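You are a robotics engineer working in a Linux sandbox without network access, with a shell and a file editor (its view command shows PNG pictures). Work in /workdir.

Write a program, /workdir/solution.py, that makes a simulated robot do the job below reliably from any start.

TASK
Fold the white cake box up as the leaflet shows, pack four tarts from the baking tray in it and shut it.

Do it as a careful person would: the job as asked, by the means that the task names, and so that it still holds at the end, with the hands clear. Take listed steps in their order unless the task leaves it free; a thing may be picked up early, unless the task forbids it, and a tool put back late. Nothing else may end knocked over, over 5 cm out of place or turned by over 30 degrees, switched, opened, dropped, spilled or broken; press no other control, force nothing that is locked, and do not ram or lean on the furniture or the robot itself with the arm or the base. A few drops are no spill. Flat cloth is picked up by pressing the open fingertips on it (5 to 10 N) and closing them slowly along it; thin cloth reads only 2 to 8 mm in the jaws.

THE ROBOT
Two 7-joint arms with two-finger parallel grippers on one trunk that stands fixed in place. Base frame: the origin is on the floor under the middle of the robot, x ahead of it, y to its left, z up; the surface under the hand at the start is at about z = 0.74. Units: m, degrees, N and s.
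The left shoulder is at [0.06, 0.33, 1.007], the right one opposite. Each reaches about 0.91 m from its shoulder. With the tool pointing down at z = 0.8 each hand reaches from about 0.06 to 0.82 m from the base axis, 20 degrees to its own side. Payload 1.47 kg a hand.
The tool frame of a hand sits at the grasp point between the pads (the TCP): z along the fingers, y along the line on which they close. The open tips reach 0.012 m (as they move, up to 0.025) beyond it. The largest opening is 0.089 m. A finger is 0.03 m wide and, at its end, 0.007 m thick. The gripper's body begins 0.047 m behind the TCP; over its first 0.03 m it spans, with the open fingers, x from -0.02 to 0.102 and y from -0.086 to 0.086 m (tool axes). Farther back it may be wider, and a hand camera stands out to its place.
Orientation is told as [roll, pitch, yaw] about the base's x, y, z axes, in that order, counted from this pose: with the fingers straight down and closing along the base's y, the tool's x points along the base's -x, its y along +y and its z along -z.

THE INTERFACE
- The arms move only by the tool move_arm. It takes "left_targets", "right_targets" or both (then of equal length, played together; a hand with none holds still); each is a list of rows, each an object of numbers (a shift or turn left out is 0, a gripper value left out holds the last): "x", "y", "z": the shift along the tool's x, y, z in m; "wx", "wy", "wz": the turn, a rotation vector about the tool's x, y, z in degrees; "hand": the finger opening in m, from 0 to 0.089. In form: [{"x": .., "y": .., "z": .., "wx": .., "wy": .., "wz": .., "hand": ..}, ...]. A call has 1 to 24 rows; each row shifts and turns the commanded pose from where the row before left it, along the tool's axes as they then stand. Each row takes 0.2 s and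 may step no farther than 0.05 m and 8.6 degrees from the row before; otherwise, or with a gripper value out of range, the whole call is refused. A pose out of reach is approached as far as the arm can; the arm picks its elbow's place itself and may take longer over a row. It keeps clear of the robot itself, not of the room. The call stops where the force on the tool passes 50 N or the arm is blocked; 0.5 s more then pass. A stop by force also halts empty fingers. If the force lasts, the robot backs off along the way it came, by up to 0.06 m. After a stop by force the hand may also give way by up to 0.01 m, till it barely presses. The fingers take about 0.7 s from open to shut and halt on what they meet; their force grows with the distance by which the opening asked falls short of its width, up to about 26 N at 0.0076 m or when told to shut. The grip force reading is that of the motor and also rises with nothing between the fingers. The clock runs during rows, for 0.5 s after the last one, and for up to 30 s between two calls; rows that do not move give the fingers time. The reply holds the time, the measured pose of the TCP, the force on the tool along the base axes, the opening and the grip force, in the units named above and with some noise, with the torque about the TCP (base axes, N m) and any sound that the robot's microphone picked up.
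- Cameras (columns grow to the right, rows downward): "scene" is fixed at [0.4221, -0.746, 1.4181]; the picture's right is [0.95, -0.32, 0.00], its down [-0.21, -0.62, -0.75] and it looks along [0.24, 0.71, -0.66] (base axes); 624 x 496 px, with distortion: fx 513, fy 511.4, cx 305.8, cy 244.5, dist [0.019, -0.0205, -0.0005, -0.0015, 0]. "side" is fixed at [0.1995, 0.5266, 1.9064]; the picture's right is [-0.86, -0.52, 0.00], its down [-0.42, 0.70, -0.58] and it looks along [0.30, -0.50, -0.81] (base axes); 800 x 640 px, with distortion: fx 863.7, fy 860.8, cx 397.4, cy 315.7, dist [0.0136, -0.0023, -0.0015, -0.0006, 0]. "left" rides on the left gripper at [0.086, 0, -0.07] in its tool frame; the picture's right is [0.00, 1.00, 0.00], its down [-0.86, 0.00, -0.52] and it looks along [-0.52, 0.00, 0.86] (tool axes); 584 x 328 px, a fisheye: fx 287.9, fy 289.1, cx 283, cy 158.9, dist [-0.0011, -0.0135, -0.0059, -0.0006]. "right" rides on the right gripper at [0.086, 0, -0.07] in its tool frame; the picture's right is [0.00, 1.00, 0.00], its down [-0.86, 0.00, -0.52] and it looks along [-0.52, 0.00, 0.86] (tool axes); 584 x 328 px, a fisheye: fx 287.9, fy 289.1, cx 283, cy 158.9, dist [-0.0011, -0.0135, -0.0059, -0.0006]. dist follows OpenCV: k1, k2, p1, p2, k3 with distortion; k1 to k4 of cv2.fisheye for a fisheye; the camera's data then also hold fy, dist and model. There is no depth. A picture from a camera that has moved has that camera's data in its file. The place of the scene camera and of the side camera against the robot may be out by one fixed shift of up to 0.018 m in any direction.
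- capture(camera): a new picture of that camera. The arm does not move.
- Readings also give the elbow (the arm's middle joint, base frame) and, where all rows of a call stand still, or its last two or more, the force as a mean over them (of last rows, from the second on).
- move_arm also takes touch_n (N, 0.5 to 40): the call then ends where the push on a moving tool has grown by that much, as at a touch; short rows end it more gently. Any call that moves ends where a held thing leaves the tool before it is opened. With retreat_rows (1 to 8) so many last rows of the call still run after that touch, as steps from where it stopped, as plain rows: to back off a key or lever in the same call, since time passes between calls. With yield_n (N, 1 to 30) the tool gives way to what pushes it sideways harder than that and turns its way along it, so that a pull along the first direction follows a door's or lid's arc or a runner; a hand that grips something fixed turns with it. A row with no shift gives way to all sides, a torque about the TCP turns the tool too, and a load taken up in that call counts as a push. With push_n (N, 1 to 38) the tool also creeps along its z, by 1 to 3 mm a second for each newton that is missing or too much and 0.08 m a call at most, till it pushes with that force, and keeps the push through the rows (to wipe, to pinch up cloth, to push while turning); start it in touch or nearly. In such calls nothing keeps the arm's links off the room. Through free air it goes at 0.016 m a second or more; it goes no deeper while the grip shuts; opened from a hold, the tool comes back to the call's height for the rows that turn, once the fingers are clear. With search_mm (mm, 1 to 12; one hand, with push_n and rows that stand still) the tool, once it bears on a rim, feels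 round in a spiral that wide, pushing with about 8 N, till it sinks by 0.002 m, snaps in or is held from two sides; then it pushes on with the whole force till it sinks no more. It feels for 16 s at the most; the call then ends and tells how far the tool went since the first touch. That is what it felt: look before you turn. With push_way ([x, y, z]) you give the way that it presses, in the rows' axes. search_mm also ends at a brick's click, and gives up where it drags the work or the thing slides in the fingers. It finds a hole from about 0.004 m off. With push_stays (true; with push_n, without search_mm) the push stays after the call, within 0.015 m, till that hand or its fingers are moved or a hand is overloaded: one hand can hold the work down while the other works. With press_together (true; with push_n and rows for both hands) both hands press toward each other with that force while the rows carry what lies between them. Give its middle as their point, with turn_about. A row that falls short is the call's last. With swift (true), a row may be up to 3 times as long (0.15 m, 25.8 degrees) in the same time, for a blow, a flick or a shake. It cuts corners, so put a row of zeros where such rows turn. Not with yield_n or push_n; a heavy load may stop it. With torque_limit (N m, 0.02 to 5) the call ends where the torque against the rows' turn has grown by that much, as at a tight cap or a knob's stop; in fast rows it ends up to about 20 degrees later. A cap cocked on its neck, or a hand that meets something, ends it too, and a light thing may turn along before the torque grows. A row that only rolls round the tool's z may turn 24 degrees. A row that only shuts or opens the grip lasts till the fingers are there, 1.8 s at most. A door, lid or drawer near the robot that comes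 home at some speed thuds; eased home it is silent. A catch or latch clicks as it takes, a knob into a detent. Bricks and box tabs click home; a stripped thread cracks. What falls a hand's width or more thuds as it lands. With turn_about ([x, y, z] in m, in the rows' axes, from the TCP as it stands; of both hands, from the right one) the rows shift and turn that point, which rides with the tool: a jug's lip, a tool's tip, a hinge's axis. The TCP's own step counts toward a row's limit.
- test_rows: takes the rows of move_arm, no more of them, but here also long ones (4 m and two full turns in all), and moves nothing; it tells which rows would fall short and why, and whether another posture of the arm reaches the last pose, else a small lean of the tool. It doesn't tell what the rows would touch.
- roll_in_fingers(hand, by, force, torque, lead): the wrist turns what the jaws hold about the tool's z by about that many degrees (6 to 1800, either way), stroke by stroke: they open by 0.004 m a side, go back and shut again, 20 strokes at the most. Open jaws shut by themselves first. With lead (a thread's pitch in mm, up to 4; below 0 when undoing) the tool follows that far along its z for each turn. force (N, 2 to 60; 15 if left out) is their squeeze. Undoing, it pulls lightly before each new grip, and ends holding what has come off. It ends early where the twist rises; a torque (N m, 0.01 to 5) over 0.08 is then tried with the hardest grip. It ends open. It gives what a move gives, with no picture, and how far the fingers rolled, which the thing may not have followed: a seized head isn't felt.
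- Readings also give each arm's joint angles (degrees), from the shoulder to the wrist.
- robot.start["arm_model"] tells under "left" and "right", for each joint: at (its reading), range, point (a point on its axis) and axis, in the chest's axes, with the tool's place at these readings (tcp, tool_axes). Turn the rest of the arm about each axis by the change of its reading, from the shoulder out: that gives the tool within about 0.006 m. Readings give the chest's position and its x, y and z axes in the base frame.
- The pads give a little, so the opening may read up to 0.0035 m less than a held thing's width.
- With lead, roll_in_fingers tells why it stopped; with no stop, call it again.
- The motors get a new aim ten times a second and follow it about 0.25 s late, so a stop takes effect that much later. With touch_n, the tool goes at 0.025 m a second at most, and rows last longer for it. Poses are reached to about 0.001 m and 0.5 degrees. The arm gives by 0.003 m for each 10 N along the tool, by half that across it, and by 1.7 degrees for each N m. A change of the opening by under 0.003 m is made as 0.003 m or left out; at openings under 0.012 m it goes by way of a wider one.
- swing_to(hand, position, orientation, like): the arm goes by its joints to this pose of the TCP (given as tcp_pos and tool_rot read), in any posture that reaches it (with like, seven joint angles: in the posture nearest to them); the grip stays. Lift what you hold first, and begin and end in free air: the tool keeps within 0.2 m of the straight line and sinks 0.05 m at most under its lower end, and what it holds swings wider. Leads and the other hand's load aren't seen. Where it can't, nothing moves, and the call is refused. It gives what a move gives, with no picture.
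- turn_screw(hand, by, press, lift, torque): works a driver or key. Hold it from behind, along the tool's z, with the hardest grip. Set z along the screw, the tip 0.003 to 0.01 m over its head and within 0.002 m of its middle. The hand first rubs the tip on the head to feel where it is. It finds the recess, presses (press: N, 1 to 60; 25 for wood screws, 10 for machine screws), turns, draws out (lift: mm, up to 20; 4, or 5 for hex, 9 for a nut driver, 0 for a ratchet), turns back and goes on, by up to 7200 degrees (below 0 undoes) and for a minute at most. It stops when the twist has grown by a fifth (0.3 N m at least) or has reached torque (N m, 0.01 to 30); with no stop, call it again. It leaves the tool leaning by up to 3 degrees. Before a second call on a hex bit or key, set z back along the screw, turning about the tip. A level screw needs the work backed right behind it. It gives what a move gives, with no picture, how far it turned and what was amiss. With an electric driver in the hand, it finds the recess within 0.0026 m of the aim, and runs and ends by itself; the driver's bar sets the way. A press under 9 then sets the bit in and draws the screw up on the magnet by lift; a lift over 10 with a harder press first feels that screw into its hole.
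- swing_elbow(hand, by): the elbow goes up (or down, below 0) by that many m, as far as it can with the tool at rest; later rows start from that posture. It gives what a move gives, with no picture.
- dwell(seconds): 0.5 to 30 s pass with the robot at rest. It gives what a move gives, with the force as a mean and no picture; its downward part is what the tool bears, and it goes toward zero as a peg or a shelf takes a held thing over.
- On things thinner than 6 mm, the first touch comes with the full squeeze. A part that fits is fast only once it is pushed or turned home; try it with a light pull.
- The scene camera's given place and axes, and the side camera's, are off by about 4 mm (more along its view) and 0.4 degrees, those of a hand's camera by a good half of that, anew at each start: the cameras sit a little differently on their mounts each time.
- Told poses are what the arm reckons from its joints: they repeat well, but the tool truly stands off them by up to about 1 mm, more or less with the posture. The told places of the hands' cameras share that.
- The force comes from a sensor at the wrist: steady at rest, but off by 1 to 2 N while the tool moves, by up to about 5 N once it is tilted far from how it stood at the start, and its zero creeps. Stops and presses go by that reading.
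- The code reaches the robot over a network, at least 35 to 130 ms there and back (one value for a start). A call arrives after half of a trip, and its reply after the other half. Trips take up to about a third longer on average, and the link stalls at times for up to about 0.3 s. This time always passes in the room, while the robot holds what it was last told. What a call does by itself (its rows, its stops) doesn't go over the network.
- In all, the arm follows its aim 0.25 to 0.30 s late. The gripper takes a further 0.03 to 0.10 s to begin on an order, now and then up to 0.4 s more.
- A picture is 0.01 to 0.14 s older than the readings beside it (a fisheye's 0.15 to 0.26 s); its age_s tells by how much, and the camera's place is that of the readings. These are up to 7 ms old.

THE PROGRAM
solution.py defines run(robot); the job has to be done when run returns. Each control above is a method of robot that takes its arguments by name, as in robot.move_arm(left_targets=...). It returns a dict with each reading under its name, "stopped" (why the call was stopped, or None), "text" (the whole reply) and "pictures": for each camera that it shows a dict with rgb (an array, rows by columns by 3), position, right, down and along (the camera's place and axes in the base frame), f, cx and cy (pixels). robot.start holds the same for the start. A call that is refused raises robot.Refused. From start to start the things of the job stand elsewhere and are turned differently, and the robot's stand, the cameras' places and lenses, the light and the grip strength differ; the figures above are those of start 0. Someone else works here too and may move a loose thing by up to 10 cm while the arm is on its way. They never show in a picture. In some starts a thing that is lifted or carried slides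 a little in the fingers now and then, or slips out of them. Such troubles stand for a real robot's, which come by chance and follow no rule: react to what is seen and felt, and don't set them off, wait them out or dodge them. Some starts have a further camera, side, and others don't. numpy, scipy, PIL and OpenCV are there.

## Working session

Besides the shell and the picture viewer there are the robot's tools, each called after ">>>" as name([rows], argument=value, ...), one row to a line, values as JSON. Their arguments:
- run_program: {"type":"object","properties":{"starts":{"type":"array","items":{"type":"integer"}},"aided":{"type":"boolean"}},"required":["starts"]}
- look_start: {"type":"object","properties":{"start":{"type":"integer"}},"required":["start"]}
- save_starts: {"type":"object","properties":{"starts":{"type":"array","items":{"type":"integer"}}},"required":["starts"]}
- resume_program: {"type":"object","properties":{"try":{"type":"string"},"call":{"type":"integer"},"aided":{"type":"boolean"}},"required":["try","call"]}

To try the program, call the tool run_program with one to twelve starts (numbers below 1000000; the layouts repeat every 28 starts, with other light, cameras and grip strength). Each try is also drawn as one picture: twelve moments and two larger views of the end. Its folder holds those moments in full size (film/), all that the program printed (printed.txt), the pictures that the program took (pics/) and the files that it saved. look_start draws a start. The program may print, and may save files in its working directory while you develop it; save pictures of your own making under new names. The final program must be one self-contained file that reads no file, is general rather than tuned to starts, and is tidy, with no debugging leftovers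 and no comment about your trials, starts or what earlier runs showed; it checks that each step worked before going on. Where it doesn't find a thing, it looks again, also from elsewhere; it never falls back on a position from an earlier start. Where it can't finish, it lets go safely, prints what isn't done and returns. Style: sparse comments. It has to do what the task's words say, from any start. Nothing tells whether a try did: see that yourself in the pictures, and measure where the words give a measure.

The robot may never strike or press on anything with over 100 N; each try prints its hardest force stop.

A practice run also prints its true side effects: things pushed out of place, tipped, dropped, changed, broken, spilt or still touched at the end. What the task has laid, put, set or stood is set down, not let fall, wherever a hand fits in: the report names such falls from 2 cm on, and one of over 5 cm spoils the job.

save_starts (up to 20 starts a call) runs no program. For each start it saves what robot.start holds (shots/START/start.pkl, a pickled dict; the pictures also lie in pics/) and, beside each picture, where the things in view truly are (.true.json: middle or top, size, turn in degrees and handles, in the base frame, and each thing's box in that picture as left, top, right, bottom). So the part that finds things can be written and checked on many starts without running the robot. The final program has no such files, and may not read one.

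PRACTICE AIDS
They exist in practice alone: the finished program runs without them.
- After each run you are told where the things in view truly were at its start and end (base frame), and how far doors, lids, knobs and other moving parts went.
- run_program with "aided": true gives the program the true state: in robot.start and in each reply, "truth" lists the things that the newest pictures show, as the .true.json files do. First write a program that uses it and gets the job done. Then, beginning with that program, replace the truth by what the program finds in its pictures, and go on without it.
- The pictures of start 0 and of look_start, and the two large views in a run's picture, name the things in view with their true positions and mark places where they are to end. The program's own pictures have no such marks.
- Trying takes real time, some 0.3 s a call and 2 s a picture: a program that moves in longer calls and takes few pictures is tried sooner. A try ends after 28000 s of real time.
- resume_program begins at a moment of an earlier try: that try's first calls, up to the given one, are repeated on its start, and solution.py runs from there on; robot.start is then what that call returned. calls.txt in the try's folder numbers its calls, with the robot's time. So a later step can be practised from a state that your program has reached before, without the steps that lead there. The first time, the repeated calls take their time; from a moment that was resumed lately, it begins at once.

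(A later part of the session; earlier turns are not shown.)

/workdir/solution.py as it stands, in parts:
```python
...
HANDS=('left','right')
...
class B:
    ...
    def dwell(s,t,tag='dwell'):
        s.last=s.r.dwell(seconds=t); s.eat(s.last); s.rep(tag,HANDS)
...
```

```bash
mkdir -p /workdir/src; cd /workdir/src; cat > a_head.py <<'E'
"""Folds the white cake box, packs four tarts in it and shuts it.

Lengths are in mm and angles in degrees. The box frame lies on the table under the middle
of the box's floor, with y toward the lid and z up.
"""
import cv2
import numpy as np
from scipy.spatial.transform import Rotation

LEFT, RIGHT = HANDS = ('left', 'right')
FINGERS_DOWN = np.diag([-1.0, 1.0, -1.0])
UP = np.array([0.0, 0.0, 1.0])
WIDE = 89.0


class Failure(Exception):
    """A step could not be done."""


def sin(angle):
    return np.sin(np.radians(angle))


def cos(angle):
    return np.cos(np.radians(angle))


def wrap(angle):
    return (angle + 180.0) % 360.0 - 180.0


def turn(axis, angle):
    return Rotation.from_rotvec(np.radians(angle) * np.asarray(axis, float)).as_matrix()


def attitude(camera, lean=0.0, toward=0.0):
    """Tool axes with the camera at one bearing and the wrist leaning toward another."""
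    return turn([-sin(toward), cos(toward), 0], lean) @ turn(UP, camera - 180) @ FINGERS_DOWN


def tip_depth(width):
    """How far the fingertips reach beyond the TCP."""
    return np.interp(width, [0, 15, 30, 45, 60, 75, 89], [24.3, 25, 24.8, 23.5, 21, 17.2, 12])


class Frame:
    """An upright frame on the table."""

    def __init__(self, origin, yaw):
        self.origin = np.array(origin, float)
        self.yaw = float(yaw)
        self.axes = turn(UP, yaw)

    def world(self, points):
        return np.asarray(points, float) @ self.axes.T + self.origin

    def local(self, points):
        return (np.asarray(points, float) - self.origin) @ self.axes

    def at(self, x, y, yaw=0.0):
        return Frame(self.world([x, y, 0]), self.yaw + yaw)

    def attitude(self, camera, lean=0.0, toward=0.0):
        return self.axes @ attitude(camera, lean, toward)


class Pose:
    """A hand's state: the point between its fingertips, its axes and its opening."""

    def __init__(self, tip, axes, width=0.0):
        self.tip = np.array(tip, float)
        self.axes = axes
        self.width = float(width)

    @property
    def tcp(self):
        return self.tip - self.axes[:, 2] * tip_depth(self.width)

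    def shifted(self, shift):
        return Pose(self.tip + shift, self.axes, self.width)

    def toward(self, other, part):
        spin = Rotation.from_matrix(self.axes.T @ other.axes).as_rotvec()
        return Pose(self.tip + part * (other.tip - self.tip),
                    self.axes @ Rotation.from_rotvec(part * spin).as_matrix(),
                    self.width + part * (other.width - self.width))
E
cat > b_arms.py <<'E'
class Arms:
    """Moves the hands through absolute poses and keeps track of where they are aimed."""

    def __init__(self, robot):
        self.robot = robot
        self.reading = robot.dwell(seconds=0.5)
        self.aim = {}
        for hand in HANDS:
            self.aim[hand] = self.measured(hand, 1000 * self.reading[hand + '_grip_width'])
        self.unsure = set(HANDS)

    def measured(self, hand, width=None):
        width = self.aim[hand].width if width is None else np.clip(width, 0, WIDE)
        angles = self.reading[hand + '_tool_rot']
        axes = Rotation.from_euler('xyz', angles, degrees=True).as_matrix() @ FINGERS_DOWN
        tcp = 1000 * np.array(self.reading[hand + '_tcp_pos'])
        return Pose(tcp + axes[:, 2] * tip_depth(width), axes, width)

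    def force(self, hand):
        return np.array(self.reading[hand + '_ft_force'])

    def opening(self, hand):
        return 1000 * self.reading[hand + '_grip_width']

    def rest(self, seconds=0.5):
        self.reading = self.robot.dwell(seconds=seconds)

    def move(self, paths, step=40.0, still=0, way=None, **options):
        """Plays equally long lists of poses; tells whether they were played to the end."""
        poses = {hand: [self.aim[hand]] for hand in paths}
        for goals in zip(*paths.values()):
            legs = {hand: (poses[hand][-1], goal) for hand, goal in zip(paths, goals)}
            count = max(self._row_count(a, b, step) for a, b in legs.values())
            for hand, (a, b) in legs.items():
                poses[hand] += [a.toward(b, (i + 1) / count) for i in range(count)]
        for hand in paths:
            poses[hand] += poses[hand][-1:] * still
        total = len(poses[hand]) - 1
        for first in range(0, total, 24):
            last = min(first + 24, total)
            if way is not None:
                options['push_way'] = (self.aim[hand].axes.T @ way).tolist()
            rows = {h + '_targets': [self._row(*poses[h][i:i + 2]) for i in range(first, last)]
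                    for h in paths}
            self.reading = self.robot.move_arm(**rows, **options)
            cut = bool(self.reading['stopped']) or 'out of reach' in self.reading['text']
            for h in paths:
                self.aim[h] = poses[h][last]
                if cut or 'push_n' in options:
                    self.aim[h] = self.measured(h)
                    self.unsure.add(h)
            if cut:
                return False
        return True

    def fly(self, paths, step=40.0):
        """A move that ends in free air, where the reading corrects the reckoned aim."""
        done = self.move(paths, step, still=1)
        for hand in paths:
            trust = 1.0 if hand in self.unsure else 0.4
            self.aim[hand] = self.aim[hand].toward(self.measured(hand), trust)
            self.unsure.discard(hand)
        return done

    def touch(self, hand, shift, force=3.0):
        self.move({hand: [self.aim[hand].shifted(shift)]}, step=2.0, touch_n=force)
        return bool(self.reading['stopped'])

    def push(self, hand, force, way, shift=(0, 0, 0), step=2.0, still=0, **options):
        return self.move({hand: [self.aim[hand].shifted(shift)]}, step, still, way,
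                         push_n=force, **options)

    @staticmethod
    def _row_count(a, b, step):
        spin = np.degrees(Rotation.from_matrix(a.axes.T @ b.axes).magnitude())
        return int(np.ceil(max(1, np.linalg.norm(b.tip - a.tip) / step - 1e-6, spin / 8,
                               abs(b.width - a.width) / 22)))

    @staticmethod
    def _row(a, b):
        shift = a.axes.T @ (b.tcp - a.tcp) / 1000
        spin = Rotation.from_matrix(a.axes.T @ b.axes).as_rotvec(degrees=True)
        row = dict(zip(('x', 'y', 'z', 'wx', 'wy', 'wz'), [*shift.tolist(), *spin.tolist()]))
        if abs(b.width - a.width) > 1e-6:
            row['hand'] = float(np.clip(b.width, 0, WIDE)) / 1000
        return row
E
cat > e_job.py <<'E'
CARD = 2.8
HALF_X, HALF_Y, WALL = 81.6, 86.6, 43.0
EAR_Y = 83.2
LID_Y, FLAP_Y, WING_X = 129.6, 292.6, 77.2
FRONT_LENGTH, WING_LENGTH, FLAP_LENGTH = 91.4, 34.4, 34.6
OUTWARD = {LEFT: -90.0, RIGHT: 90.0}
CLEAR = 75.0


class Job:
    def __init__(self, robot):
        self.arms = Arms(robot)
        self.box = None

    def rise(self, *hands, height=CLEAR):
        paths = {}
        for hand in hands:
            aim = self.arms.aim[hand]
            paths[hand] = [aim.shifted(UP * max(0, self.box.origin[2] + height - aim.tip[2]))]
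        self.arms.fly(paths)

    def stand(self, left, right):
        """Brings the hands to two poses over the box, each by way of its own side."""
        self.rise(*HANDS)
        paths = {}
        for hand, goal, side in ((LEFT, left, 1), (RIGHT, right, -1)):
            middle = self.arms.aim[hand].toward(goal, 0.5)
            paths[hand] = [middle.shifted([0, 40 * side, 0]), goal]
        self.arms.fly(paths)

    def holder(self, hand, x, y, z=CLEAR):
        return Pose(self.box.world([x, y, z]), self.box.attitude(OUTWARD[hand], 20, OUTWARD[hand]))

    def hold_down(self, hand, force, against=(0, 0, 0)):
        """Presses the card under the hand on the table and takes the arm's side load off it."""
        arms = self.arms
        aim = arms.aim[hand]
        arms.fly({hand: [aim.shifted(UP * (self.box.origin[2] + 12 - aim.tip[2]))]}, step=25)
        arms.touch(hand, -15 * UP)
        inward = SHOULDER[hand] - aim.tip
        inward[2] = 0
        inward *= 0.25 * force / np.linalg.norm(inward)
        arms.push(hand, force, -UP, inward, still=3, push_stays=True)
        note('hold', self)
        side = (arms.force(hand) + against) * [1, 1, 0]
        if np.linalg.norm(side) > 3:
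            arms.push(hand, force, -UP, 0.5 * side, still=1, push_stays=True)
            note('ease', self)

    def lift_edge(self, hand, crease, length, camera, force, goal):
        """Lifts a flat panel by pressing a pad against its edge; crease's x points at the edge."""
        arms, width = self.arms, 80.0
        axes = crease.attitude(camera - crease.yaw + self.box.yaw, 3.3)
        above = Pose(crease.world([length + 6 - width / 2, 0, 9]), axes, width)
        arms.fly({hand: [above.shifted(UP * (arms.aim[hand].tip[2] - above.tip[2])), above]}, 25)
        arms.touch(hand, -15 * UP)
        note('table', self)
        low = arms.aim[hand].tip[2]
        arms.push(hand, force, -crease.axes[:, 0], -0.7 * UP, still=7)
        note('edge', self)
        angle = 0.0
        for _ in range(10):
            sweep = 10 if angle < 5 else 16
            middle = angle + sweep / 2
            along = crease.axes @ [-sin(middle), 0, cos(middle)]
            inward = crease.axes @ [-cos(middle), 0, -sin(middle)]
            arms.push(hand, force, inward, along * np.radians(sweep) * length, step=length / 22)
            note('lift', self)
            if -arms.force(hand) @ inward < 0.3 * force:
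                break
            angle = np.degrees(np.arcsin(np.clip((arms.aim[hand].tip[2] - low) / length, 0, 1)))
            if angle > goal:
                break
        arms.fly({hand: [arms.aim[hand].shifted(crease.axes @ [0.5 * length + 8, 0, 0])]}, 8)
        note('off', self)
        return angle > goal

    def fold_side(self, side):
        arms = self.arms
        crease = self.box.at(side * HALF_X, 22, 90 - 90 * side)
        self.stand(self.holder(LEFT, -45 * side, 0),
                   Pose(crease.world([20, 0, CLEAR]), self.box.attitude(90), 80))
        self.hold_down(LEFT, 32, 4 * crease.axes[:, 0])
        self.locate()
        crease = self.box.at(side * HALF_X, 22, 90 - 90 * side)
        if not self.lift_edge(RIGHT, crease, WALL, 90, 13, 45):
            raise Failure('side')
        self.locate()
        crease = self.box.at(side * HALF_X, 22, 90 - 90 * side)
        axes = self.box.attitude(90, 10, 90 - 90 * side)
        pose = lambda u, z: Pose(crease.world([u, 0, z]), axes)
        self.rise(RIGHT, height=40)
        arms.fly({RIGHT: [pose(60, 40), pose(58, 3)]}, 20)
        arms.move({RIGHT: [pose(*p) for p in ((50, 3), (40, 18), (25, 26), (-5, 26), (-19, 25))]}, 6)
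        note('fold', self)
        arms.push(RIGHT, 8, -UP, still=5)
        note('over', self)
        arms.fly({RIGHT: [pose(0, 34), pose(25, 40), pose(30, CLEAR)]}, 12)
        note('done', self)

    def fold_ears(self, end):
        arms = self.arms
        folder, holder = (LEFT, RIGHT) if end < 0 else (RIGHT, LEFT)
        axes = self.box.attitude(OUTWARD[folder])

        def pose(side, inward, outward, z=14):
            return Pose(self.box.world([side * (88 - inward), end * (EAR_Y + outward), z]), axes)

        self.stand(**{holder: self.holder(holder, 0, -40 * end), folder: pose(1, -28, 38, CLEAR)})
        self.hold_down(holder, 15)
        self.locate()
        for side in (1, -1):
            arms.fly({folder: [pose(side, -28, 38, CLEAR), pose(side, -28, 38)]})
            for p in ((10, 38), (33, 28), (38, 10), (32, -8)):
                arms.move({folder: [pose(side, *p)]}, 8)
                note('ear', self)
            arms.fly({folder: [pose(side, 40, 25), pose(side, 40, 40, 25), pose(side, 40, 40, CLEAR)]}, 15)
            note('done', self)
E
cat > dev.py <<'E'
SHOULDER = {LEFT: np.array([60., 330, 1007]), RIGHT: np.array([60., -330, 1007])}
import builtins
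_LOG = open('log.txt', 'w')
def log(*a):
    builtins.print(*a, file=_LOG, flush=True)
print = log
class Spy:
    def __init__(s, robot):
        s._r = robot; s.T = {}; s.fresh = []; s.n = 0; s.start = robot.start; s.Refused = robot.Refused; s.tarts = []
        s.eat(robot.start)
    def eat(s, r):
        s.fresh = []
        T = r.get('truth') or []
        s.tarts = [t for t in T if t['name'] == 'tart']
        for t in T:
            n = t['name'].replace('white cake box', '').strip() or 'box'
            s.T[n] = t; s.fresh.append(n)
    def __getattr__(s, name):
        f = getattr(s._r, name)
        def call(**kw):
            r = f(**kw); s.n += 1; s.eat(r)
            if name != 'capture':
                for l in r['text'].split('\n'):
                    if not l.startswith(('left_', 'right_', 'chest', 'time')) and 'joints allow' not in l and 'changed by as much' not in l:
                        log('   !', s.n, l[:220])
            return r
        return call
SPY = None
def note(tag, job, *more):
    a = job.arms; B = job.box or Frame([0, 0, 0], 0); s = SPY
    f = lambda v, k='%.1f': '(' + ','.join(k % x for x in v) + ')'
    st = ''
    if 'box' in s.T:
        b = s.T['box']; d = B.local(1000 * np.array(b['centre']))
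        st = 'box' + f([*d, wrap(b['yaw'] - B.yaw), b['tilt']], '%.0f') + ' ' + ' '.join(f"{''.join(w[0] for w in n.split())}={s.T[n]['now']:.0f}" for n in sorted(s.fresh) if 'now' in s.T[n] and abs(s.T[n]['now'] - note.last.get(n, 0)) > 1.5)
        for n in s.fresh:
            if 'now' in s.T[n] and abs(s.T[n]['now'] - note.last.get(n, 0)) > 1.5: note.last[n] = s.T[n]['now']
    hs = []
    for h in HANDS:
        p = a.measured(h).tip; F = a.force(h)
        q = note.hand.get(h)
        if q is None or np.linalg.norm(p - q[0]) > 1.5 or np.linalg.norm(F - q[1]) > 2.5:
            hs.append(f"{h[0].upper()}{f(B.local(p))}F{f(B.axes.T @ F)}" + ('w%.1f' % a.opening(h) if a.opening(h) > 0.5 else ''))
            note.hand[h] = (p, F)
    log(s.n, tag, *hs, st, *more)
note.last = {}; note.hand = {}
def true_locate(job):
    b = SPY.T['box']; o = 1000 * np.array(b['centre']); o[2] = job.z0
    job.box = Frame(o, b['yaw'])
def begin(robot, z0=None):
    global SPY
    SPY = Spy(robot)
    job = Job(SPY)
    if z0:
        job.z0 = z0; job.locate = lambda *a, **k: true_locate(job)
        SPY.capture(camera='scene'); job.locate()
    return job
E
cat > ../mk <<'E'
#!/bin/bash
cd /workdir; (for f in src/[a-z]_*.py; do cat $f; echo; echo; done; cat src/dev.py e.py) > solution.py; python3 -m py_compile solution.py
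E
chmod +x ../mk; cd ..; cat > e.py <<'E'
def run(robot):
    j=begin(robot,744); a=j.arms
    a.fly({LEFT:[Pose([450,100,900],attitude(90,20,90))],RIGHT:[Pose(j.box.world([0,60,30]),attitude(-90),WIDE)]})
    for i in range(2):
        j.locate()
        a.fly({RIGHT:[Pose(j.box.world([0,60,7]),attitude(-90),WIDE)]})
        a.push(RIGHT,7,-UP,still=5)
        a.push(RIGHT,7,-UP,(np.array([490,-190,744])-j.box.origin)*1.2,step=8)
        j.rise(RIGHT,height=20)
        note('drag',j)
    j.locate()
    j.rise(RIGHT,height=200);SPY.capture(camera='right')
    j.fold_side(1)
    j.fold_side(-1)
    j.fold_ears(-1)
    j.fold_ears(1)
    j.rise(*HANDS,height=120)
    note('end',j)
    SPY.capture(camera='right');SPY.capture(camera='left')
E
./mk
```

```text
(no output)
```

>>> resume_program(try="011_start3", call=4, aided=true)

```text
start 3: the program crashed; ended at 55 s after 25 calls; force stops 0; side effects: tart box is still touched; picture: runs/012_start3/film.png
truly, at the start (base frame, m): white cake box middle [0.623, -0.069, 0.745], turned -179.0 degrees; tart middle [0.56, 0.241, 0.761], turned -6.0 degrees; white cake box inside top [0.623, -0.07, 0.747], turned -179.0 degrees; tart middle [0.658, 0.322, 0.761], turned 114.0 degrees; tart middle [0.569, 0.331, 0.761], turned 34.0 degrees; tart middle [0.649, 0.232, 0.761], turned 74.0 degrees; white cake box right side middle [0.52, -0.071, 0.745], turned to 0.0 degrees (shut 90.0, open 0.0); white cake box right front ear middle [0.518, 0.04, 0.745], turned to -0.0 degrees (shut 90.0, open 0.0); white cake box right back ear middle [0.522, -0.178, 0.745], turned to 0.0 degrees (shut 90.0, open 0.0); baking tray middle [0.609, 0.281, 0.748], turned -6.0 degrees; white cake box front wall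 middle [0.621, 0.04, 0.745], turned to -0.0 degrees (shut 90.0, open 0.0); white cake box wall top middle [0.621, 0.065, 0.745], turned to -0.0 degrees (shut 90.0, open 0.0); white cake box inner wall middle [0.62, 0.089, 0.745], turned to 0.0 degrees (shut 90.0, open 0.0); white cake box back wall middle [0.625, -0.177, 0.745], turned to -0.0 degrees (shut 90.0, open 0.0); white cake box right lid wing middle [0.534, -0.284, 0.745], turned to 0.0 degrees (shut 90.0, open 0.0); white cake box left side middle [0.726, -0.067, 0.745], turned to 0.0 degrees (shut 90.0, open 0.0)
truly, at the end (base frame, m): white cake box middle [0.497, -0.189, 0.745], turned -179.0 degrees; tart middle [0.56, 0.241, 0.761], turned -6.0 degrees; white cake box inside top [0.497, -0.191, 0.747], turned -179.0 degrees; tart middle [0.658, 0.322, 0.761], turned 114.0 degrees; tart middle [0.569, 0.331, 0.761], turned 34.0 degrees; tart middle [0.649, 0.232, 0.761], turned 74.0 degrees; white cake box right side middle [0.394, -0.191, 0.746], turned to 0.6 degrees (shut 90.0, open 0.0); white cake box left side middle [0.601, -0.186, 0.746], turned to 0.0 degrees (shut 90.0, open 0.0); white cake box right back ear middle [0.397, -0.299, 0.746], turned to 0.0 degrees (shut 90.0, open 0.0); white cake box front wall middle [0.495, -0.081, 0.746], turned to 0.0 degrees (shut 90.0, open 0.0); white cake box left front ear middle [0.598, -0.076, 0.746], turned to 0.0 degrees (shut 90.0, open 0.0); white cake box back wall middle [0.5, -0.297, 0.745], turned to 0.0 degrees (shut 90.0, open 0.0); white cake box left back ear middle [0.603, -0.294, 0.746], turned to 0.0 degrees (shut 90.0, open 0.0); white cake box right front ear middle [0.392, -0.081, 0.746], turned to 0.0 degrees (shut 90.0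, open 0.0); white cake box wall top middle [0.494, -0.056, 0.746], turned to -0.0 degrees (shut 90.0, open 0.0); white cake box inner wall middle [0.494, -0.031, 0.746], turned to -0.0 degrees (shut 90.0, open 0.0)
truly, parts that move: white cake box right side turns from 90 (shut) to 0 (open) degrees: 0 at the start, 0 to 0.6 on the way, 0.6 at the end; white cake box right front ear turns from 90 (shut) to 0 (open) degrees: -0 at the start, -0 to -0 on the way, 0 at the end; white cake box right back ear turns from 90 (shut) to 0 (open) degrees: 0 at the start, 0 to 0 on the way, 0 at the end; white cake box front wall turns from 90 (shut) to 0 (open) degrees: -0 at the start, -0 to -0 on the way, 0 at the end; white cake box wall top turns from 90 (shut) to 0 (open) degrees: -0 at the start, -0 to -0 on the way, -0 at the end; white cake box inner wall turns from 90 (shut) to 0 (open) degrees: 0 at the start, 0 to 0 on the way, -0 at the end; white cake box back wall turns from 90 (shut) to 0 (open) degrees: -0 at the start, -0 to -0 on the way, 0 at the end; white cake box right lid wing turns from 90 (shut) to 0 (open) degrees: 0 at the start, 0 to 0 on the way, 0 at the end
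Traceback (most recent call last):
  File "solution.py", line 366, in run
    j.fold_side(1)
    ~~~~~~~~~~~^^^
  File "solution.py", line 263, in fold_side
    raise Failure('side')
<run_path>.Failure: side
```

```bash
/workdir/L
```

```text
/workdir/runs/012_start3 23:45:12 calls 29
8 drag L(169.8,-173.1,156.4)F(0.1,0.2,-0.1) R(161.5,199.5,15.6)F(-0.1,0.0,-0.1)w88.8 box(112,113,2,0,0) 
12 drag R(27.9,65.4,15.4)F(-0.1,-0.1,-0.1)w88.8 box(16,4,2,0,0) 
19 hold L(-46.2,0.4,7.8)F(5.9,-3.4,32.2) R(101.8,22.3,75.5)F(-0.2,0.1,-0.1)w81.3 box(0,0,1,0,0) 
20 ease L(-46.1,0.3,7.9)F(-2.5,1.8,29.4) box(0,0,1,0,0) 
22 table R(91.9,21.8,2.2)F(0.2,-0.0,0.6)w81.3 box(0,0,1,0,0) 
23 edge R(83.0,21.9,0.9)F(13.1,-1.3,7.2)w82.0 box(0,0,1,0,0) 
   ! 24 stopped in row 4 (right hand): the held thing left the tool; the commanded pose is now the measured one
24 lift R(84.0,22.3,2.1)F(2.8,-0.5,0.5)w79.6 box(0,0,1,0,0) 
25 off R(112.9,22.5,2.6)F(-0.2,0.0,0.1)w79.2 box(0,0,1,0,0) 
008_scene.png 023_right.png 
```

```bash
cd /workdir && cat mk L && for f in src/*.py e.py; do echo "=== $f"; cat $f; done
```

```text
#!/bin/bash
cd /workdir; (for f in src/[a-z]_*.py; do cat $f; echo; echo; done; cat src/dev.py e.py) > solution.py; python3 -m py_compile solution.py
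#!/bin/bash
d=$(ls -d /workdir/runs/* | tail -1); echo $d $(date +%T) calls $(wc -l < $d/calls.txt); cat $d/log.txt; ls $d/pics | grep png | grep -v ^000 | tr '\n' ' '
=== src/a_head.py
"""Folds the white cake box, packs four tarts in it and shuts it.

Lengths are in mm and angles in degrees. The box frame lies on the table under the middle
of the box's floor, with y toward the lid and z up.
"""
import cv2
import numpy as np
from scipy.spatial.transform import Rotation

LEFT, RIGHT = HANDS = ('left', 'right')
FINGERS_DOWN = np.diag([-1.0, 1.0, -1.0])
UP = np.array([0.0, 0.0, 1.0])
WIDE = 89.0


class Failure(Exception):
    """A step could not be done."""


def sin(angle):
    return np.sin(np.radians(angle))


def cos(angle):
    return np.cos(np.radians(angle))


def wrap(angle):
    return (angle + 180.0) % 360.0 - 180.0


def turn(axis, angle):
    return Rotation.from_rotvec(np.radians(angle) * np.asarray(axis, float)).as_matrix()


def attitude(camera, lean=0.0, toward=0.0):
    """Tool axes with the camera at one bearing and the wrist leaning toward another."""
    return turn([-sin(toward), cos(toward), 0], lean) @ turn(UP, camera - 180) @ FINGERS_DOWN


def tip_depth(width):
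    """How far the fingertips reach beyond the TCP."""
    return np.interp(width, [0, 15, 30, 45, 60, 75, 89], [24.3, 25, 24.8, 23.5, 21, 17.2, 12])


class Frame:
    """An upright frame on the table."""

    def __init__(self, origin, yaw):
        self.origin = np.array(origin, float)
        self.yaw = float(yaw)
        self.axes = turn(UP, yaw)

    def world(self, points):
        return np.asarray(points, float) @ self.axes.T + self.origin

    def local(self, points):
        return (np.asarray(points, float) - self.origin) @ self.axes

    def at(self, x, y, yaw=0.0):
        return Frame(self.world([x, y, 0]), self.yaw + yaw)

    def attitude(self, camera, lean=0.0, toward=0.0):
        return self.axes @ attitude(camera, lean, toward)


class Pose:
    """A hand's state: the point between its fingertips, its axes and its opening."""

    def __init__(self, tip, axes, width=0.0):
        self.tip = np.array(tip, float)
        self.axes = axes
        self.width = float(width)

    @property
    def tcp(self):
        return self.tip - self.axes[:, 2] * tip_depth(self.width)

    def shifted(self, shift):
        return Pose(self.tip + shift, self.axes, self.width)

    def toward(self, other, part):
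        spin = Rotation.from_matrix(self.axes.T @ other.axes).as_rotvec()
        return Pose(self.tip + part * (other.tip - self.tip),
                    self.axes @ Rotation.from_rotvec(part * spin).as_matrix(),
                    self.width + part * (other.width - self.width))
=== src/b_arms.py
class Arms:
    """Moves the hands through absolute poses and keeps track of where they are aimed."""

    def __init__(self, robot):
        self.robot = robot
        self.reading = robot.dwell(seconds=0.5)
        self.aim = {}
        for hand in HANDS:
            self.aim[hand] = self.measured(hand, 1000 * self.reading[hand + '_grip_width'])
        self.unsure = set(HANDS)

    def measured(self, hand, width=None):
        width = self.aim[hand].width if width is None else np.clip(width, 0, WIDE)
        angles = self.reading[hand + '_tool_rot']
        axes = Rotation.from_euler('xyz', angles, degrees=True).as_matrix() @ FINGERS_DOWN
        tcp = 1000 * np.array(self.reading[hand + '_tcp_pos'])
        return Pose(tcp + axes[:, 2] * tip_depth(width), axes, width)

    def force(self, hand):
        return np.array(self.reading[hand + '_ft_force'])

    def opening(self, hand):
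        return 1000 * self.reading[hand + '_grip_width']

    def rest(self, seconds=0.5):
        self.reading = self.robot.dwell(seconds=seconds)

    def move(self, paths, step=40.0, still=0, way=None, **options):
        """Plays equally long lists of poses; tells whether they were played to the end."""
        poses = {hand: [self.aim[hand]] for hand in paths}
        for goals in zip(*paths.values()):
            legs = {hand: (poses[hand][-1], goal) for hand, goal in zip(paths, goals)}
            count = max(self._row_count(a, b, step) for a, b in legs.values())
            for hand, (a, b) in legs.items():
                poses[hand] += [a.toward(b, (i + 1) / count) for i in range(count)]
        for hand in paths:
            poses[hand] += poses[hand][-1:] * still
        total = len(poses[hand]) - 1
        for first in range(0, total, 24):
            last = min(first + 24, total)
            if way is not None:
                options['push_way'] = (self.aim[hand].axes.T @ way).tolist()
            rows = {h + '_targets': [self._row(*poses[h][i:i + 2]) for i in range(first, last)]
                    for h in paths}
            self.reading = self.robot.move_arm(**rows, **options)
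            cut = bool(self.reading['stopped']) or 'out of reach' in self.reading['text']
            for h in paths:
                self.aim[h] = poses[h][last]
                if cut or 'push_n' in options:
                    self.aim[h] = self.measured(h)
                    self.unsure.add(h)
            if cut:
                return False
        return True

    def fly(self, paths, step=40.0):
        """A move that ends in free air, where the reading corrects the reckoned aim."""
        done = self.move(paths, step, still=1)
        for hand in paths:
            trust = 1.0 if hand in self.unsure else 0.4
            self.aim[hand] = self.aim[hand].toward(self.measured(hand), trust)
            self.unsure.discard(hand)
        return done

    def touch(self, hand, shift, force=3.0):
        self.move({hand: [self.aim[hand].shifted(shift)]}, step=2.0, touch_n=force)
        return bool(self.reading['stopped'])

    def push(self, hand, force, way, shift=(0, 0, 0), step=2.0, still=0, **options):
        return self.move({hand: [self.aim[hand].shifted(shift)]}, step, still, way,
                         push_n=force, **options)

    @staticmethod
    def _row_count(a, b, step):
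        spin = np.degrees(Rotation.from_matrix(a.axes.T @ b.axes).magnitude())
        return int(np.ceil(max(1, np.linalg.norm(b.tip - a.tip) / step - 1e-6, spin / 8,
                               abs(b.width - a.width) / 22)))

    @staticmethod
    def _row(a, b):
        shift = a.axes.T @ (b.tcp - a.tcp) / 1000
        spin = Rotation.from_matrix(a.axes.T @ b.axes).as_rotvec(degrees=True)
        row = dict(zip(('x', 'y', 'z', 'wx', 'wy', 'wz'), [*shift.tolist(), *spin.tolist()]))
        if abs(b.width - a.width) > 1e-6:
            row['hand'] = float(np.clip(b.width, 0, WIDE)) / 1000
        return row
=== src/dev.py
SHOULDER = {LEFT: np.array([60., 330, 1007]), RIGHT: np.array([60., -330, 1007])}
import builtins
_LOG = open('log.txt', 'w')
def log(*a):
    builtins.print(*a, file=_LOG, flush=True)
print = log
class Spy:
    def __init__(s, robot):
        s._r = robot; s.T = {}; s.fresh = []; s.n = 0; s.start = robot.start; s.Refused = robot.Refused; s.tarts = []
        s.eat(robot.start)
    def eat(s, r):
        s.fresh = []
        T = r.get('truth') or []
        s.tarts = [t for t in T if t['name'] == 'tart']
        for t in T:
            n = t['name'].replace('white cake box', '').strip() or 'box'
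            s.T[n] = t; s.fresh.append(n)
    def __getattr__(s, name):
        f = getattr(s._r, name)
        def call(**kw):
            r = f(**kw); s.n += 1; s.eat(r)
            if name != 'capture':
                for l in r['text'].split('\n'):
                    if not l.startswith(('left_', 'right_', 'chest', 'time')) and 'joints allow' not in l and 'changed by as much' not in l:
                        log('   !', s.n, l[:220])
            return r
        return call
SPY = None
def note(tag, job, *more):
    a = job.arms; B = job.box or Frame([0, 0, 0], 0); s = SPY
    f = lambda v, k='%.1f': '(' + ','.join(k % x for x in v) + ')'
    st = ''
    if 'box' in s.T:
        b = s.T['box']; d = B.local(1000 * np.array(b['centre']))
        st = 'box' + f([*d, wrap(b['yaw'] - B.yaw), b['tilt']], '%.0f') + ' ' + ' '.join(f"{''.join(w[0] for w in n.split())}={s.T[n]['now']:.0f}" for n in sorted(s.fresh) if 'now' in s.T[n] and abs(s.T[n]['now'] - note.last.get(n, 0)) > 1.5)
        for n in s.fresh:
            if 'now' in s.T[n] and abs(s.T[n]['now'] - note.last.get(n, 0)) > 1.5: note.last[n] = s.T[n]['now']
    hs = []
    for h in HANDS:
        p = a.measured(h).tip; F = a.force(h)
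        q = note.hand.get(h)
        if q is None or np.linalg.norm(p - q[0]) > 1.5 or np.linalg.norm(F - q[1]) > 2.5:
            hs.append(f"{h[0].upper()}{f(B.local(p))}F{f(B.axes.T @ F)}" + ('w%.1f' % a.opening(h) if a.opening(h) > 0.5 else ''))
            note.hand[h] = (p, F)
    log(s.n, tag, *hs, st, *more)
note.last = {}; note.hand = {}
def true_locate(job):
    b = SPY.T['box']; o = 1000 * np.array(b['centre']); o[2] = job.z0
    job.box = Frame(o, b['yaw'])
def begin(robot, z0=None):
    global SPY
    SPY = Spy(robot)
    job = Job(SPY)
    if z0:
        job.z0 = z0; job.locate = lambda *a, **k: true_locate(job)
        SPY.capture(camera='scene'); job.locate()
    return job
=== src/e_job.py
CARD = 2.8
HALF_X, HALF_Y, WALL = 81.6, 86.6, 43.0
EAR_Y = 83.2
LID_Y, FLAP_Y, WING_X = 129.6, 292.6, 77.2
FRONT_LENGTH, WING_LENGTH, FLAP_LENGTH = 91.4, 34.4, 34.6
OUTWARD = {LEFT: -90.0, RIGHT: 90.0}
CLEAR = 75.0


class Job:
    def __init__(self, robot):
        self.arms = Arms(robot)
        self.box = None

    def rise(self, *hands, height=CLEAR):
        paths = {}
        for hand in hands:
            aim = self.arms.aim[hand]
            paths[hand] = [aim.shifted(UP * max(0, self.box.origin[2] + height - aim.tip[2]))]
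        self.arms.fly(paths)

    def stand(self, left, right):
        """Brings the hands to two poses over the box, each by way of its own side."""
        self.rise(*HANDS)
        paths = {}
        for hand, goal, side in ((LEFT, left, 1), (RIGHT, right, -1)):
            middle = self.arms.aim[hand].toward(goal, 0.5)
            paths[hand] = [middle.shifted([0, 40 * side, 0]), goal]
        self.arms.fly(paths)

    def holder(self, hand, x, y, z=CLEAR):
        return Pose(self.box.world([x, y, z]), self.box.attitude(OUTWARD[hand], 20, OUTWARD[hand]))

    def hold_down(self, hand, force, against=(0, 0, 0)):
        """Presses the card under the hand on the table and takes the arm's side load off it."""
        arms = self.arms
        aim = arms.aim[hand]
        arms.fly({hand: [aim.shifted(UP * (self.box.origin[2] + 12 - aim.tip[2]))]}, step=25)
        arms.touch(hand, -15 * UP)
        inward = SHOULDER[hand] - aim.tip
        inward[2] = 0
        inward *= 0.25 * force / np.linalg.norm(inward)
        arms.push(hand, force, -UP, inward, still=3, push_stays=True)
        note('hold', self)
        side = (arms.force(hand) + against) * [1, 1, 0]
        if np.linalg.norm(side) > 3:
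            arms.push(hand, force, -UP, 0.5 * side, still=1, push_stays=True)
            note('ease', self)

    def lift_edge(self, hand, crease, length, camera, force, goal):
        """Lifts a flat panel by pressing a pad against its edge; crease's x points at the edge."""
        arms, width = self.arms, 80.0
        axes = crease.attitude(camera - crease.yaw + self.box.yaw, 3.3)
        above = Pose(crease.world([length + 6 - width / 2, 0, 9]), axes, width)
        arms.fly({hand: [above.shifted(UP * (arms.aim[hand].tip[2] - above.tip[2])), above]}, 25)
        arms.touch(hand, -15 * UP)
        note('table', self)
        low = arms.aim[hand].tip[2]
        arms.push(hand, force, -crease.axes[:, 0], -0.7 * UP, still=7)
        note('edge', self)
        angle = 0.0
        for _ in range(10):
            sweep = 10 if angle < 5 else 16
            middle = angle + sweep / 2
            along = crease.axes @ [-sin(middle), 0, cos(middle)]
            inward = crease.axes @ [-cos(middle), 0, -sin(middle)]
            arms.push(hand, force, inward, along * np.radians(sweep) * length, step=length / 22)
            note('lift', self)
            if -arms.force(hand) @ inward < 0.3 * force:
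                break
            angle = np.degrees(np.arcsin(np.clip((arms.aim[hand].tip[2] - low) / length, 0, 1)))
            if angle > goal:
                break
        arms.fly({hand: [arms.aim[hand].shifted(crease.axes @ [0.5 * length + 8, 0, 0])]}, 8)
        note('off', self)
        return angle > goal

    def fold_side(self, side):
        arms = self.arms
        crease = self.box.at(side * HALF_X, 22, 90 - 90 * side)
        self.stand(self.holder(LEFT, -45 * side, 0),
                   Pose(crease.world([20, 0, CLEAR]), self.box.attitude(90), 80))
        self.hold_down(LEFT, 32, 4 * crease.axes[:, 0])
        self.locate()
        crease = self.box.at(side * HALF_X, 22, 90 - 90 * side)
        if not self.lift_edge(RIGHT, crease, WALL, 90, 13, 45):
            raise Failure('side')
        self.locate()
        crease = self.box.at(side * HALF_X, 22, 90 - 90 * side)
        axes = self.box.attitude(90, 10, 90 - 90 * side)
        pose = lambda u, z: Pose(crease.world([u, 0, z]), axes)
        self.rise(RIGHT, height=40)
        arms.fly({RIGHT: [pose(60, 40), pose(58, 3)]}, 20)
        arms.move({RIGHT: [pose(*p) for p in ((50, 3), (40, 18), (25, 26), (-5, 26), (-19, 25))]}, 6)
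        note('fold', self)
        arms.push(RIGHT, 8, -UP, still=5)
        note('over', self)
        arms.fly({RIGHT: [pose(0, 34), pose(25, 40), pose(30, CLEAR)]}, 12)
        note('done', self)

    def fold_ears(self, end):
        arms = self.arms
        folder, holder = (LEFT, RIGHT) if end < 0 else (RIGHT, LEFT)
        axes = self.box.attitude(OUTWARD[folder])

        def pose(side, inward, outward, z=14):
            return Pose(self.box.world([side * (88 - inward), end * (EAR_Y + outward), z]), axes)

        self.stand(**{holder: self.holder(holder, 0, -40 * end), folder: pose(1, -28, 38, CLEAR)})
        self.hold_down(holder, 15)
        self.locate()
        for side in (1, -1):
            arms.fly({folder: [pose(side, -28, 38, CLEAR), pose(side, -28, 38)]})
            for p in ((10, 38), (33, 28), (38, 10), (32, -8)):
                arms.move({folder: [pose(side, *p)]}, 8)
                note('ear', self)
            arms.fly({folder: [pose(side, 40, 25), pose(side, 40, 40, 25), pose(side, 40, 40, CLEAR)]}, 15)
            note('done', self)
=== e.py
def run(robot):
    j=begin(robot,744); a=j.arms
    a.fly({LEFT:[Pose([450,100,900],attitude(90,20,90))],RIGHT:[Pose(j.box.world([0,60,30]),attitude(-90),WIDE)]})
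    for i in range(2):
        j.locate()
        a.fly({RIGHT:[Pose(j.box.world([0,60,7]),attitude(-90),WIDE)]})
        a.push(RIGHT,7,-UP,still=5)
        a.push(RIGHT,7,-UP,(np.array([490,-190,744])-j.box.origin)*1.2,step=8)
        j.rise(RIGHT,height=20)
        note('drag',j)
    j.locate()
    j.rise(RIGHT,height=200);SPY.capture(camera='right')
    j.fold_side(1)
    j.fold_side(-1)
    j.fold_ears(-1)
    j.fold_ears(1)
    j.rise(*HANDS,height=120)
    note('end',j)
    SPY.capture(camera='right');SPY.capture(camera='left')
```

```bash
cd /workdir && ls && ls runs 2>/dev/null | tail; cat cam.py truth.py
```

```text
L
__pycache__
cam.py
e.py
lib0.py
mk
pics
runs
shots
solution.py
src
start0
truth.py
v
003_start3
004_start3
005_start3
006_start3
007_start3
008_start3
009_start3
010_start3
011_start3
012_start3
import numpy as np, cv2, json
def load(prefix):
    c=json.load(open(prefix+'.json'))
    for k in('position','right','down','along','dist'): c[k]=np.array(c[k],float)
    c['rgb']=cv2.imread(prefix+'.png')[:,:,::-1].copy()
    return c
def project(c,P):
    P=np.asarray(P,float)-c['position']
    x,y,z=P@c['right'],P@c['down'],P@c['along']
    k=c['dist']
    if c['model']=='fisheye':
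        r=np.hypot(x,y)+1e-12; t=np.arctan2(r,z); t2=t*t
        d=t*(1+t2*(k[0]+t2*(k[1]+t2*(k[2]+t2*k[3]))))
        d=np.where(t>1.35,10,d)
        u,v=x/r*d,y/r*d
    else:
        a,b=x/z,y/z; r2=a*a+b*b; g=1+r2*(k[0]+r2*(k[1]+r2*k[4]))
        u=a*g+2*k[2]*a*b+k[3]*(r2+2*a*a); v=b*g+k[2]*(r2+2*b*b)+2*k[3]*a*b
    return np.stack([c['cx']+c['f']*u,c['cy']+c['fy']*v],-1)
def plane(c,o,ex,ey,xr,yr,res):
    X,Y=np.meshgrid(np.arange(*xr,res),np.arange(*yr,res))
    P=np.array(o)+X[...,None]*np.array(ex)+Y[...,None]*np.array(ey)
    uv=project(c,P).astype(np.float32)
    return cv2.remap(c['rgb'],uv[...,0],uv[...,1],cv2.INTER_CUBIC)
def grid(im,xr,yr,res,step=0.02):
    im=np.ascontiguousarray(im)
    for x in np.arange(np.ceil(xr[0]/step)*step,xr[1],step):
        i=int(round((x-xr[0])/res))
        cv2.putText(im,'%d'%round(x*1000),(i-10,12),0,0.35,(255,0,0))
        for y in np.arange(np.ceil(yr[0]/step)*step,yr[1],step):
            j=int(round((y-yr[0])/res))
            cv2.drawMarker(im,(i,j),(255,0,0),0,5,1)
            cv2.putText(im,'%d'%round(y*1000),(0,j+4),0,0.35,(255,0,0))
    return im
import json,glob
def things(s):
    out=[]
    for c in ['scene','side','left','right']:
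        try: d=json.load(open(f'shots/{s}/pics/000_{c}.true.json'))
        except Exception: continue
        for t in d['things']:
            t={k:v for k,v in t.items() if k!='box'}
            if t not in out: out.append(t)
    return out
```

```bash
cd /workdir && cat runs/012_start3/log.txt; cat runs/012_start3/calls.txt | cut -c1-150; ls runs/012_start3 runs/012_start3/*/ | head -60
```

```text
8 drag L(169.8,-173.1,156.4)F(0.1,0.2,-0.1) R(161.5,199.5,15.6)F(-0.1,0.0,-0.1)w88.8 box(112,113,2,0,0) 
12 drag R(27.9,65.4,15.4)F(-0.1,-0.1,-0.1)w88.8 box(16,4,2,0,0) 
19 hold L(-46.2,0.4,7.8)F(5.9,-3.4,32.2) R(101.8,22.3,75.5)F(-0.2,0.1,-0.1)w81.3 box(0,0,1,0,0) 
20 ease L(-46.1,0.3,7.9)F(-2.5,1.8,29.4) box(0,0,1,0,0) 
22 table R(91.9,21.8,2.2)F(0.2,-0.0,0.6)w81.3 box(0,0,1,0,0) 
23 edge R(83.0,21.9,0.9)F(13.1,-1.3,7.2)w82.0 box(0,0,1,0,0) 
   ! 24 stopped in row 4 (right hand): the held thing left the tool; the commanded pose is now the measured one
24 lift R(84.0,22.3,2.1)F(2.8,-0.5,0.5)w79.6 box(0,0,1,0,0) 
25 off R(112.9,22.5,2.6)F(-0.2,0.0,0.1)w79.2 box(0,0,1,0,0) 
1 5.5 s move_arm
2 7.1 s move_arm
3 9.8 s move_arm
4 11.8 s move_arm
5 12.9 s dwell
6 13.0 s capture
7 16.2 s move_arm
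8 18.1 s move_arm
9 19.9 s move_arm
10 25.4 s move_arm
11 26.6 s move_arm
12 27.9 s move_arm
13 29.1 s move_arm
14 30.9 s move_arm
15 32.4 s move_arm
16 33.5 s move_arm
17 35.4 s move_arm
18 35.5 s capture
19 36.5 s move_arm
20 39.4 s move_arm
21 40.8 s move_arm
22 42.3 s move_arm
23 44.3 s move_arm
24 45.7 s move_arm
25 47.4 s move_arm
26 49.1 s move_arm
27 51.4 s move_arm
28 52.8 s move_arm
29 54.5 s move_arm
runs/012_start3:
calls.txt
film
film.png
log.txt
pics
printed.txt
solution.py

runs/012_start3/film/:
00_0s.png
01_5s.png
02_12s.png
03_13s.png
04_18s.png
05_25s.png
06_31s.png
07_37s.png
08_42s.png
09_47s.png
10_53s.png
11_55s.png

runs/012_start3/pics/:
008_scene.json
008_scene.png
023_right.json
023_right.png
```

View /workdir/start0/pics/000_side.png

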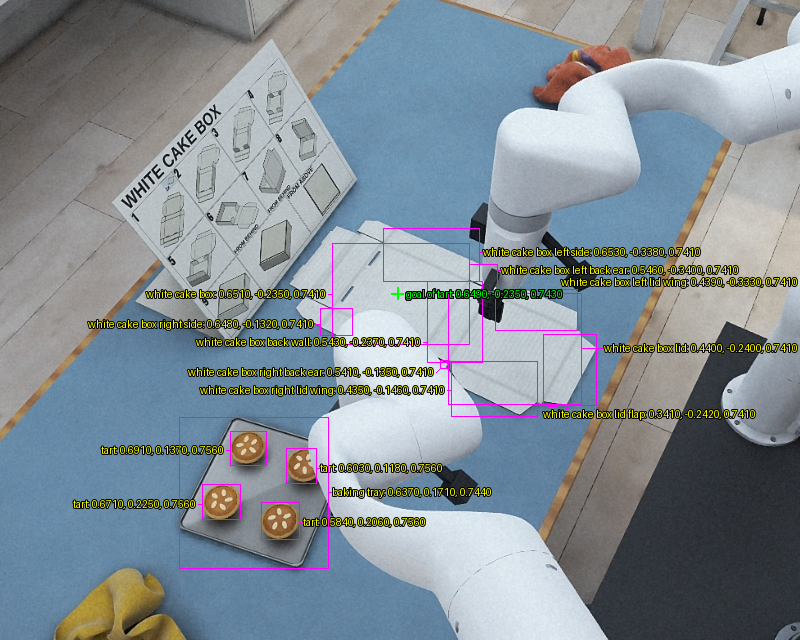

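```bash
cd /workdir && python3 - <<'E'
s=open('src/e_job.py').read()
s=s.replace("""            arms.push(hand, force, inward, along * np.radians(sweep) * length, step=length / 22)
            note('lift', self)
""","""            if not arms.push(hand, force, inward, along * np.radians(sweep) * length, length / 22):
                note('cut', self)
                arms.push(hand, force, inward, still=5)
            note('lift', self)
""")
open('src/e_job.py','w').write(s)
open('e.py','w').write('''def run(robot):
    j=begin(robot,744); a=j.arms
    j.fold_side(1)
    j.fold_side(-1)
    j.fold_ears(-1)
    j.fold_ears(1)
    j.rise(*HANDS,height=120)
    note('end',j)
    SPY.capture(camera='right');SPY.capture(camera='left')
''')
E
./mk
```

```text
(no output)
```

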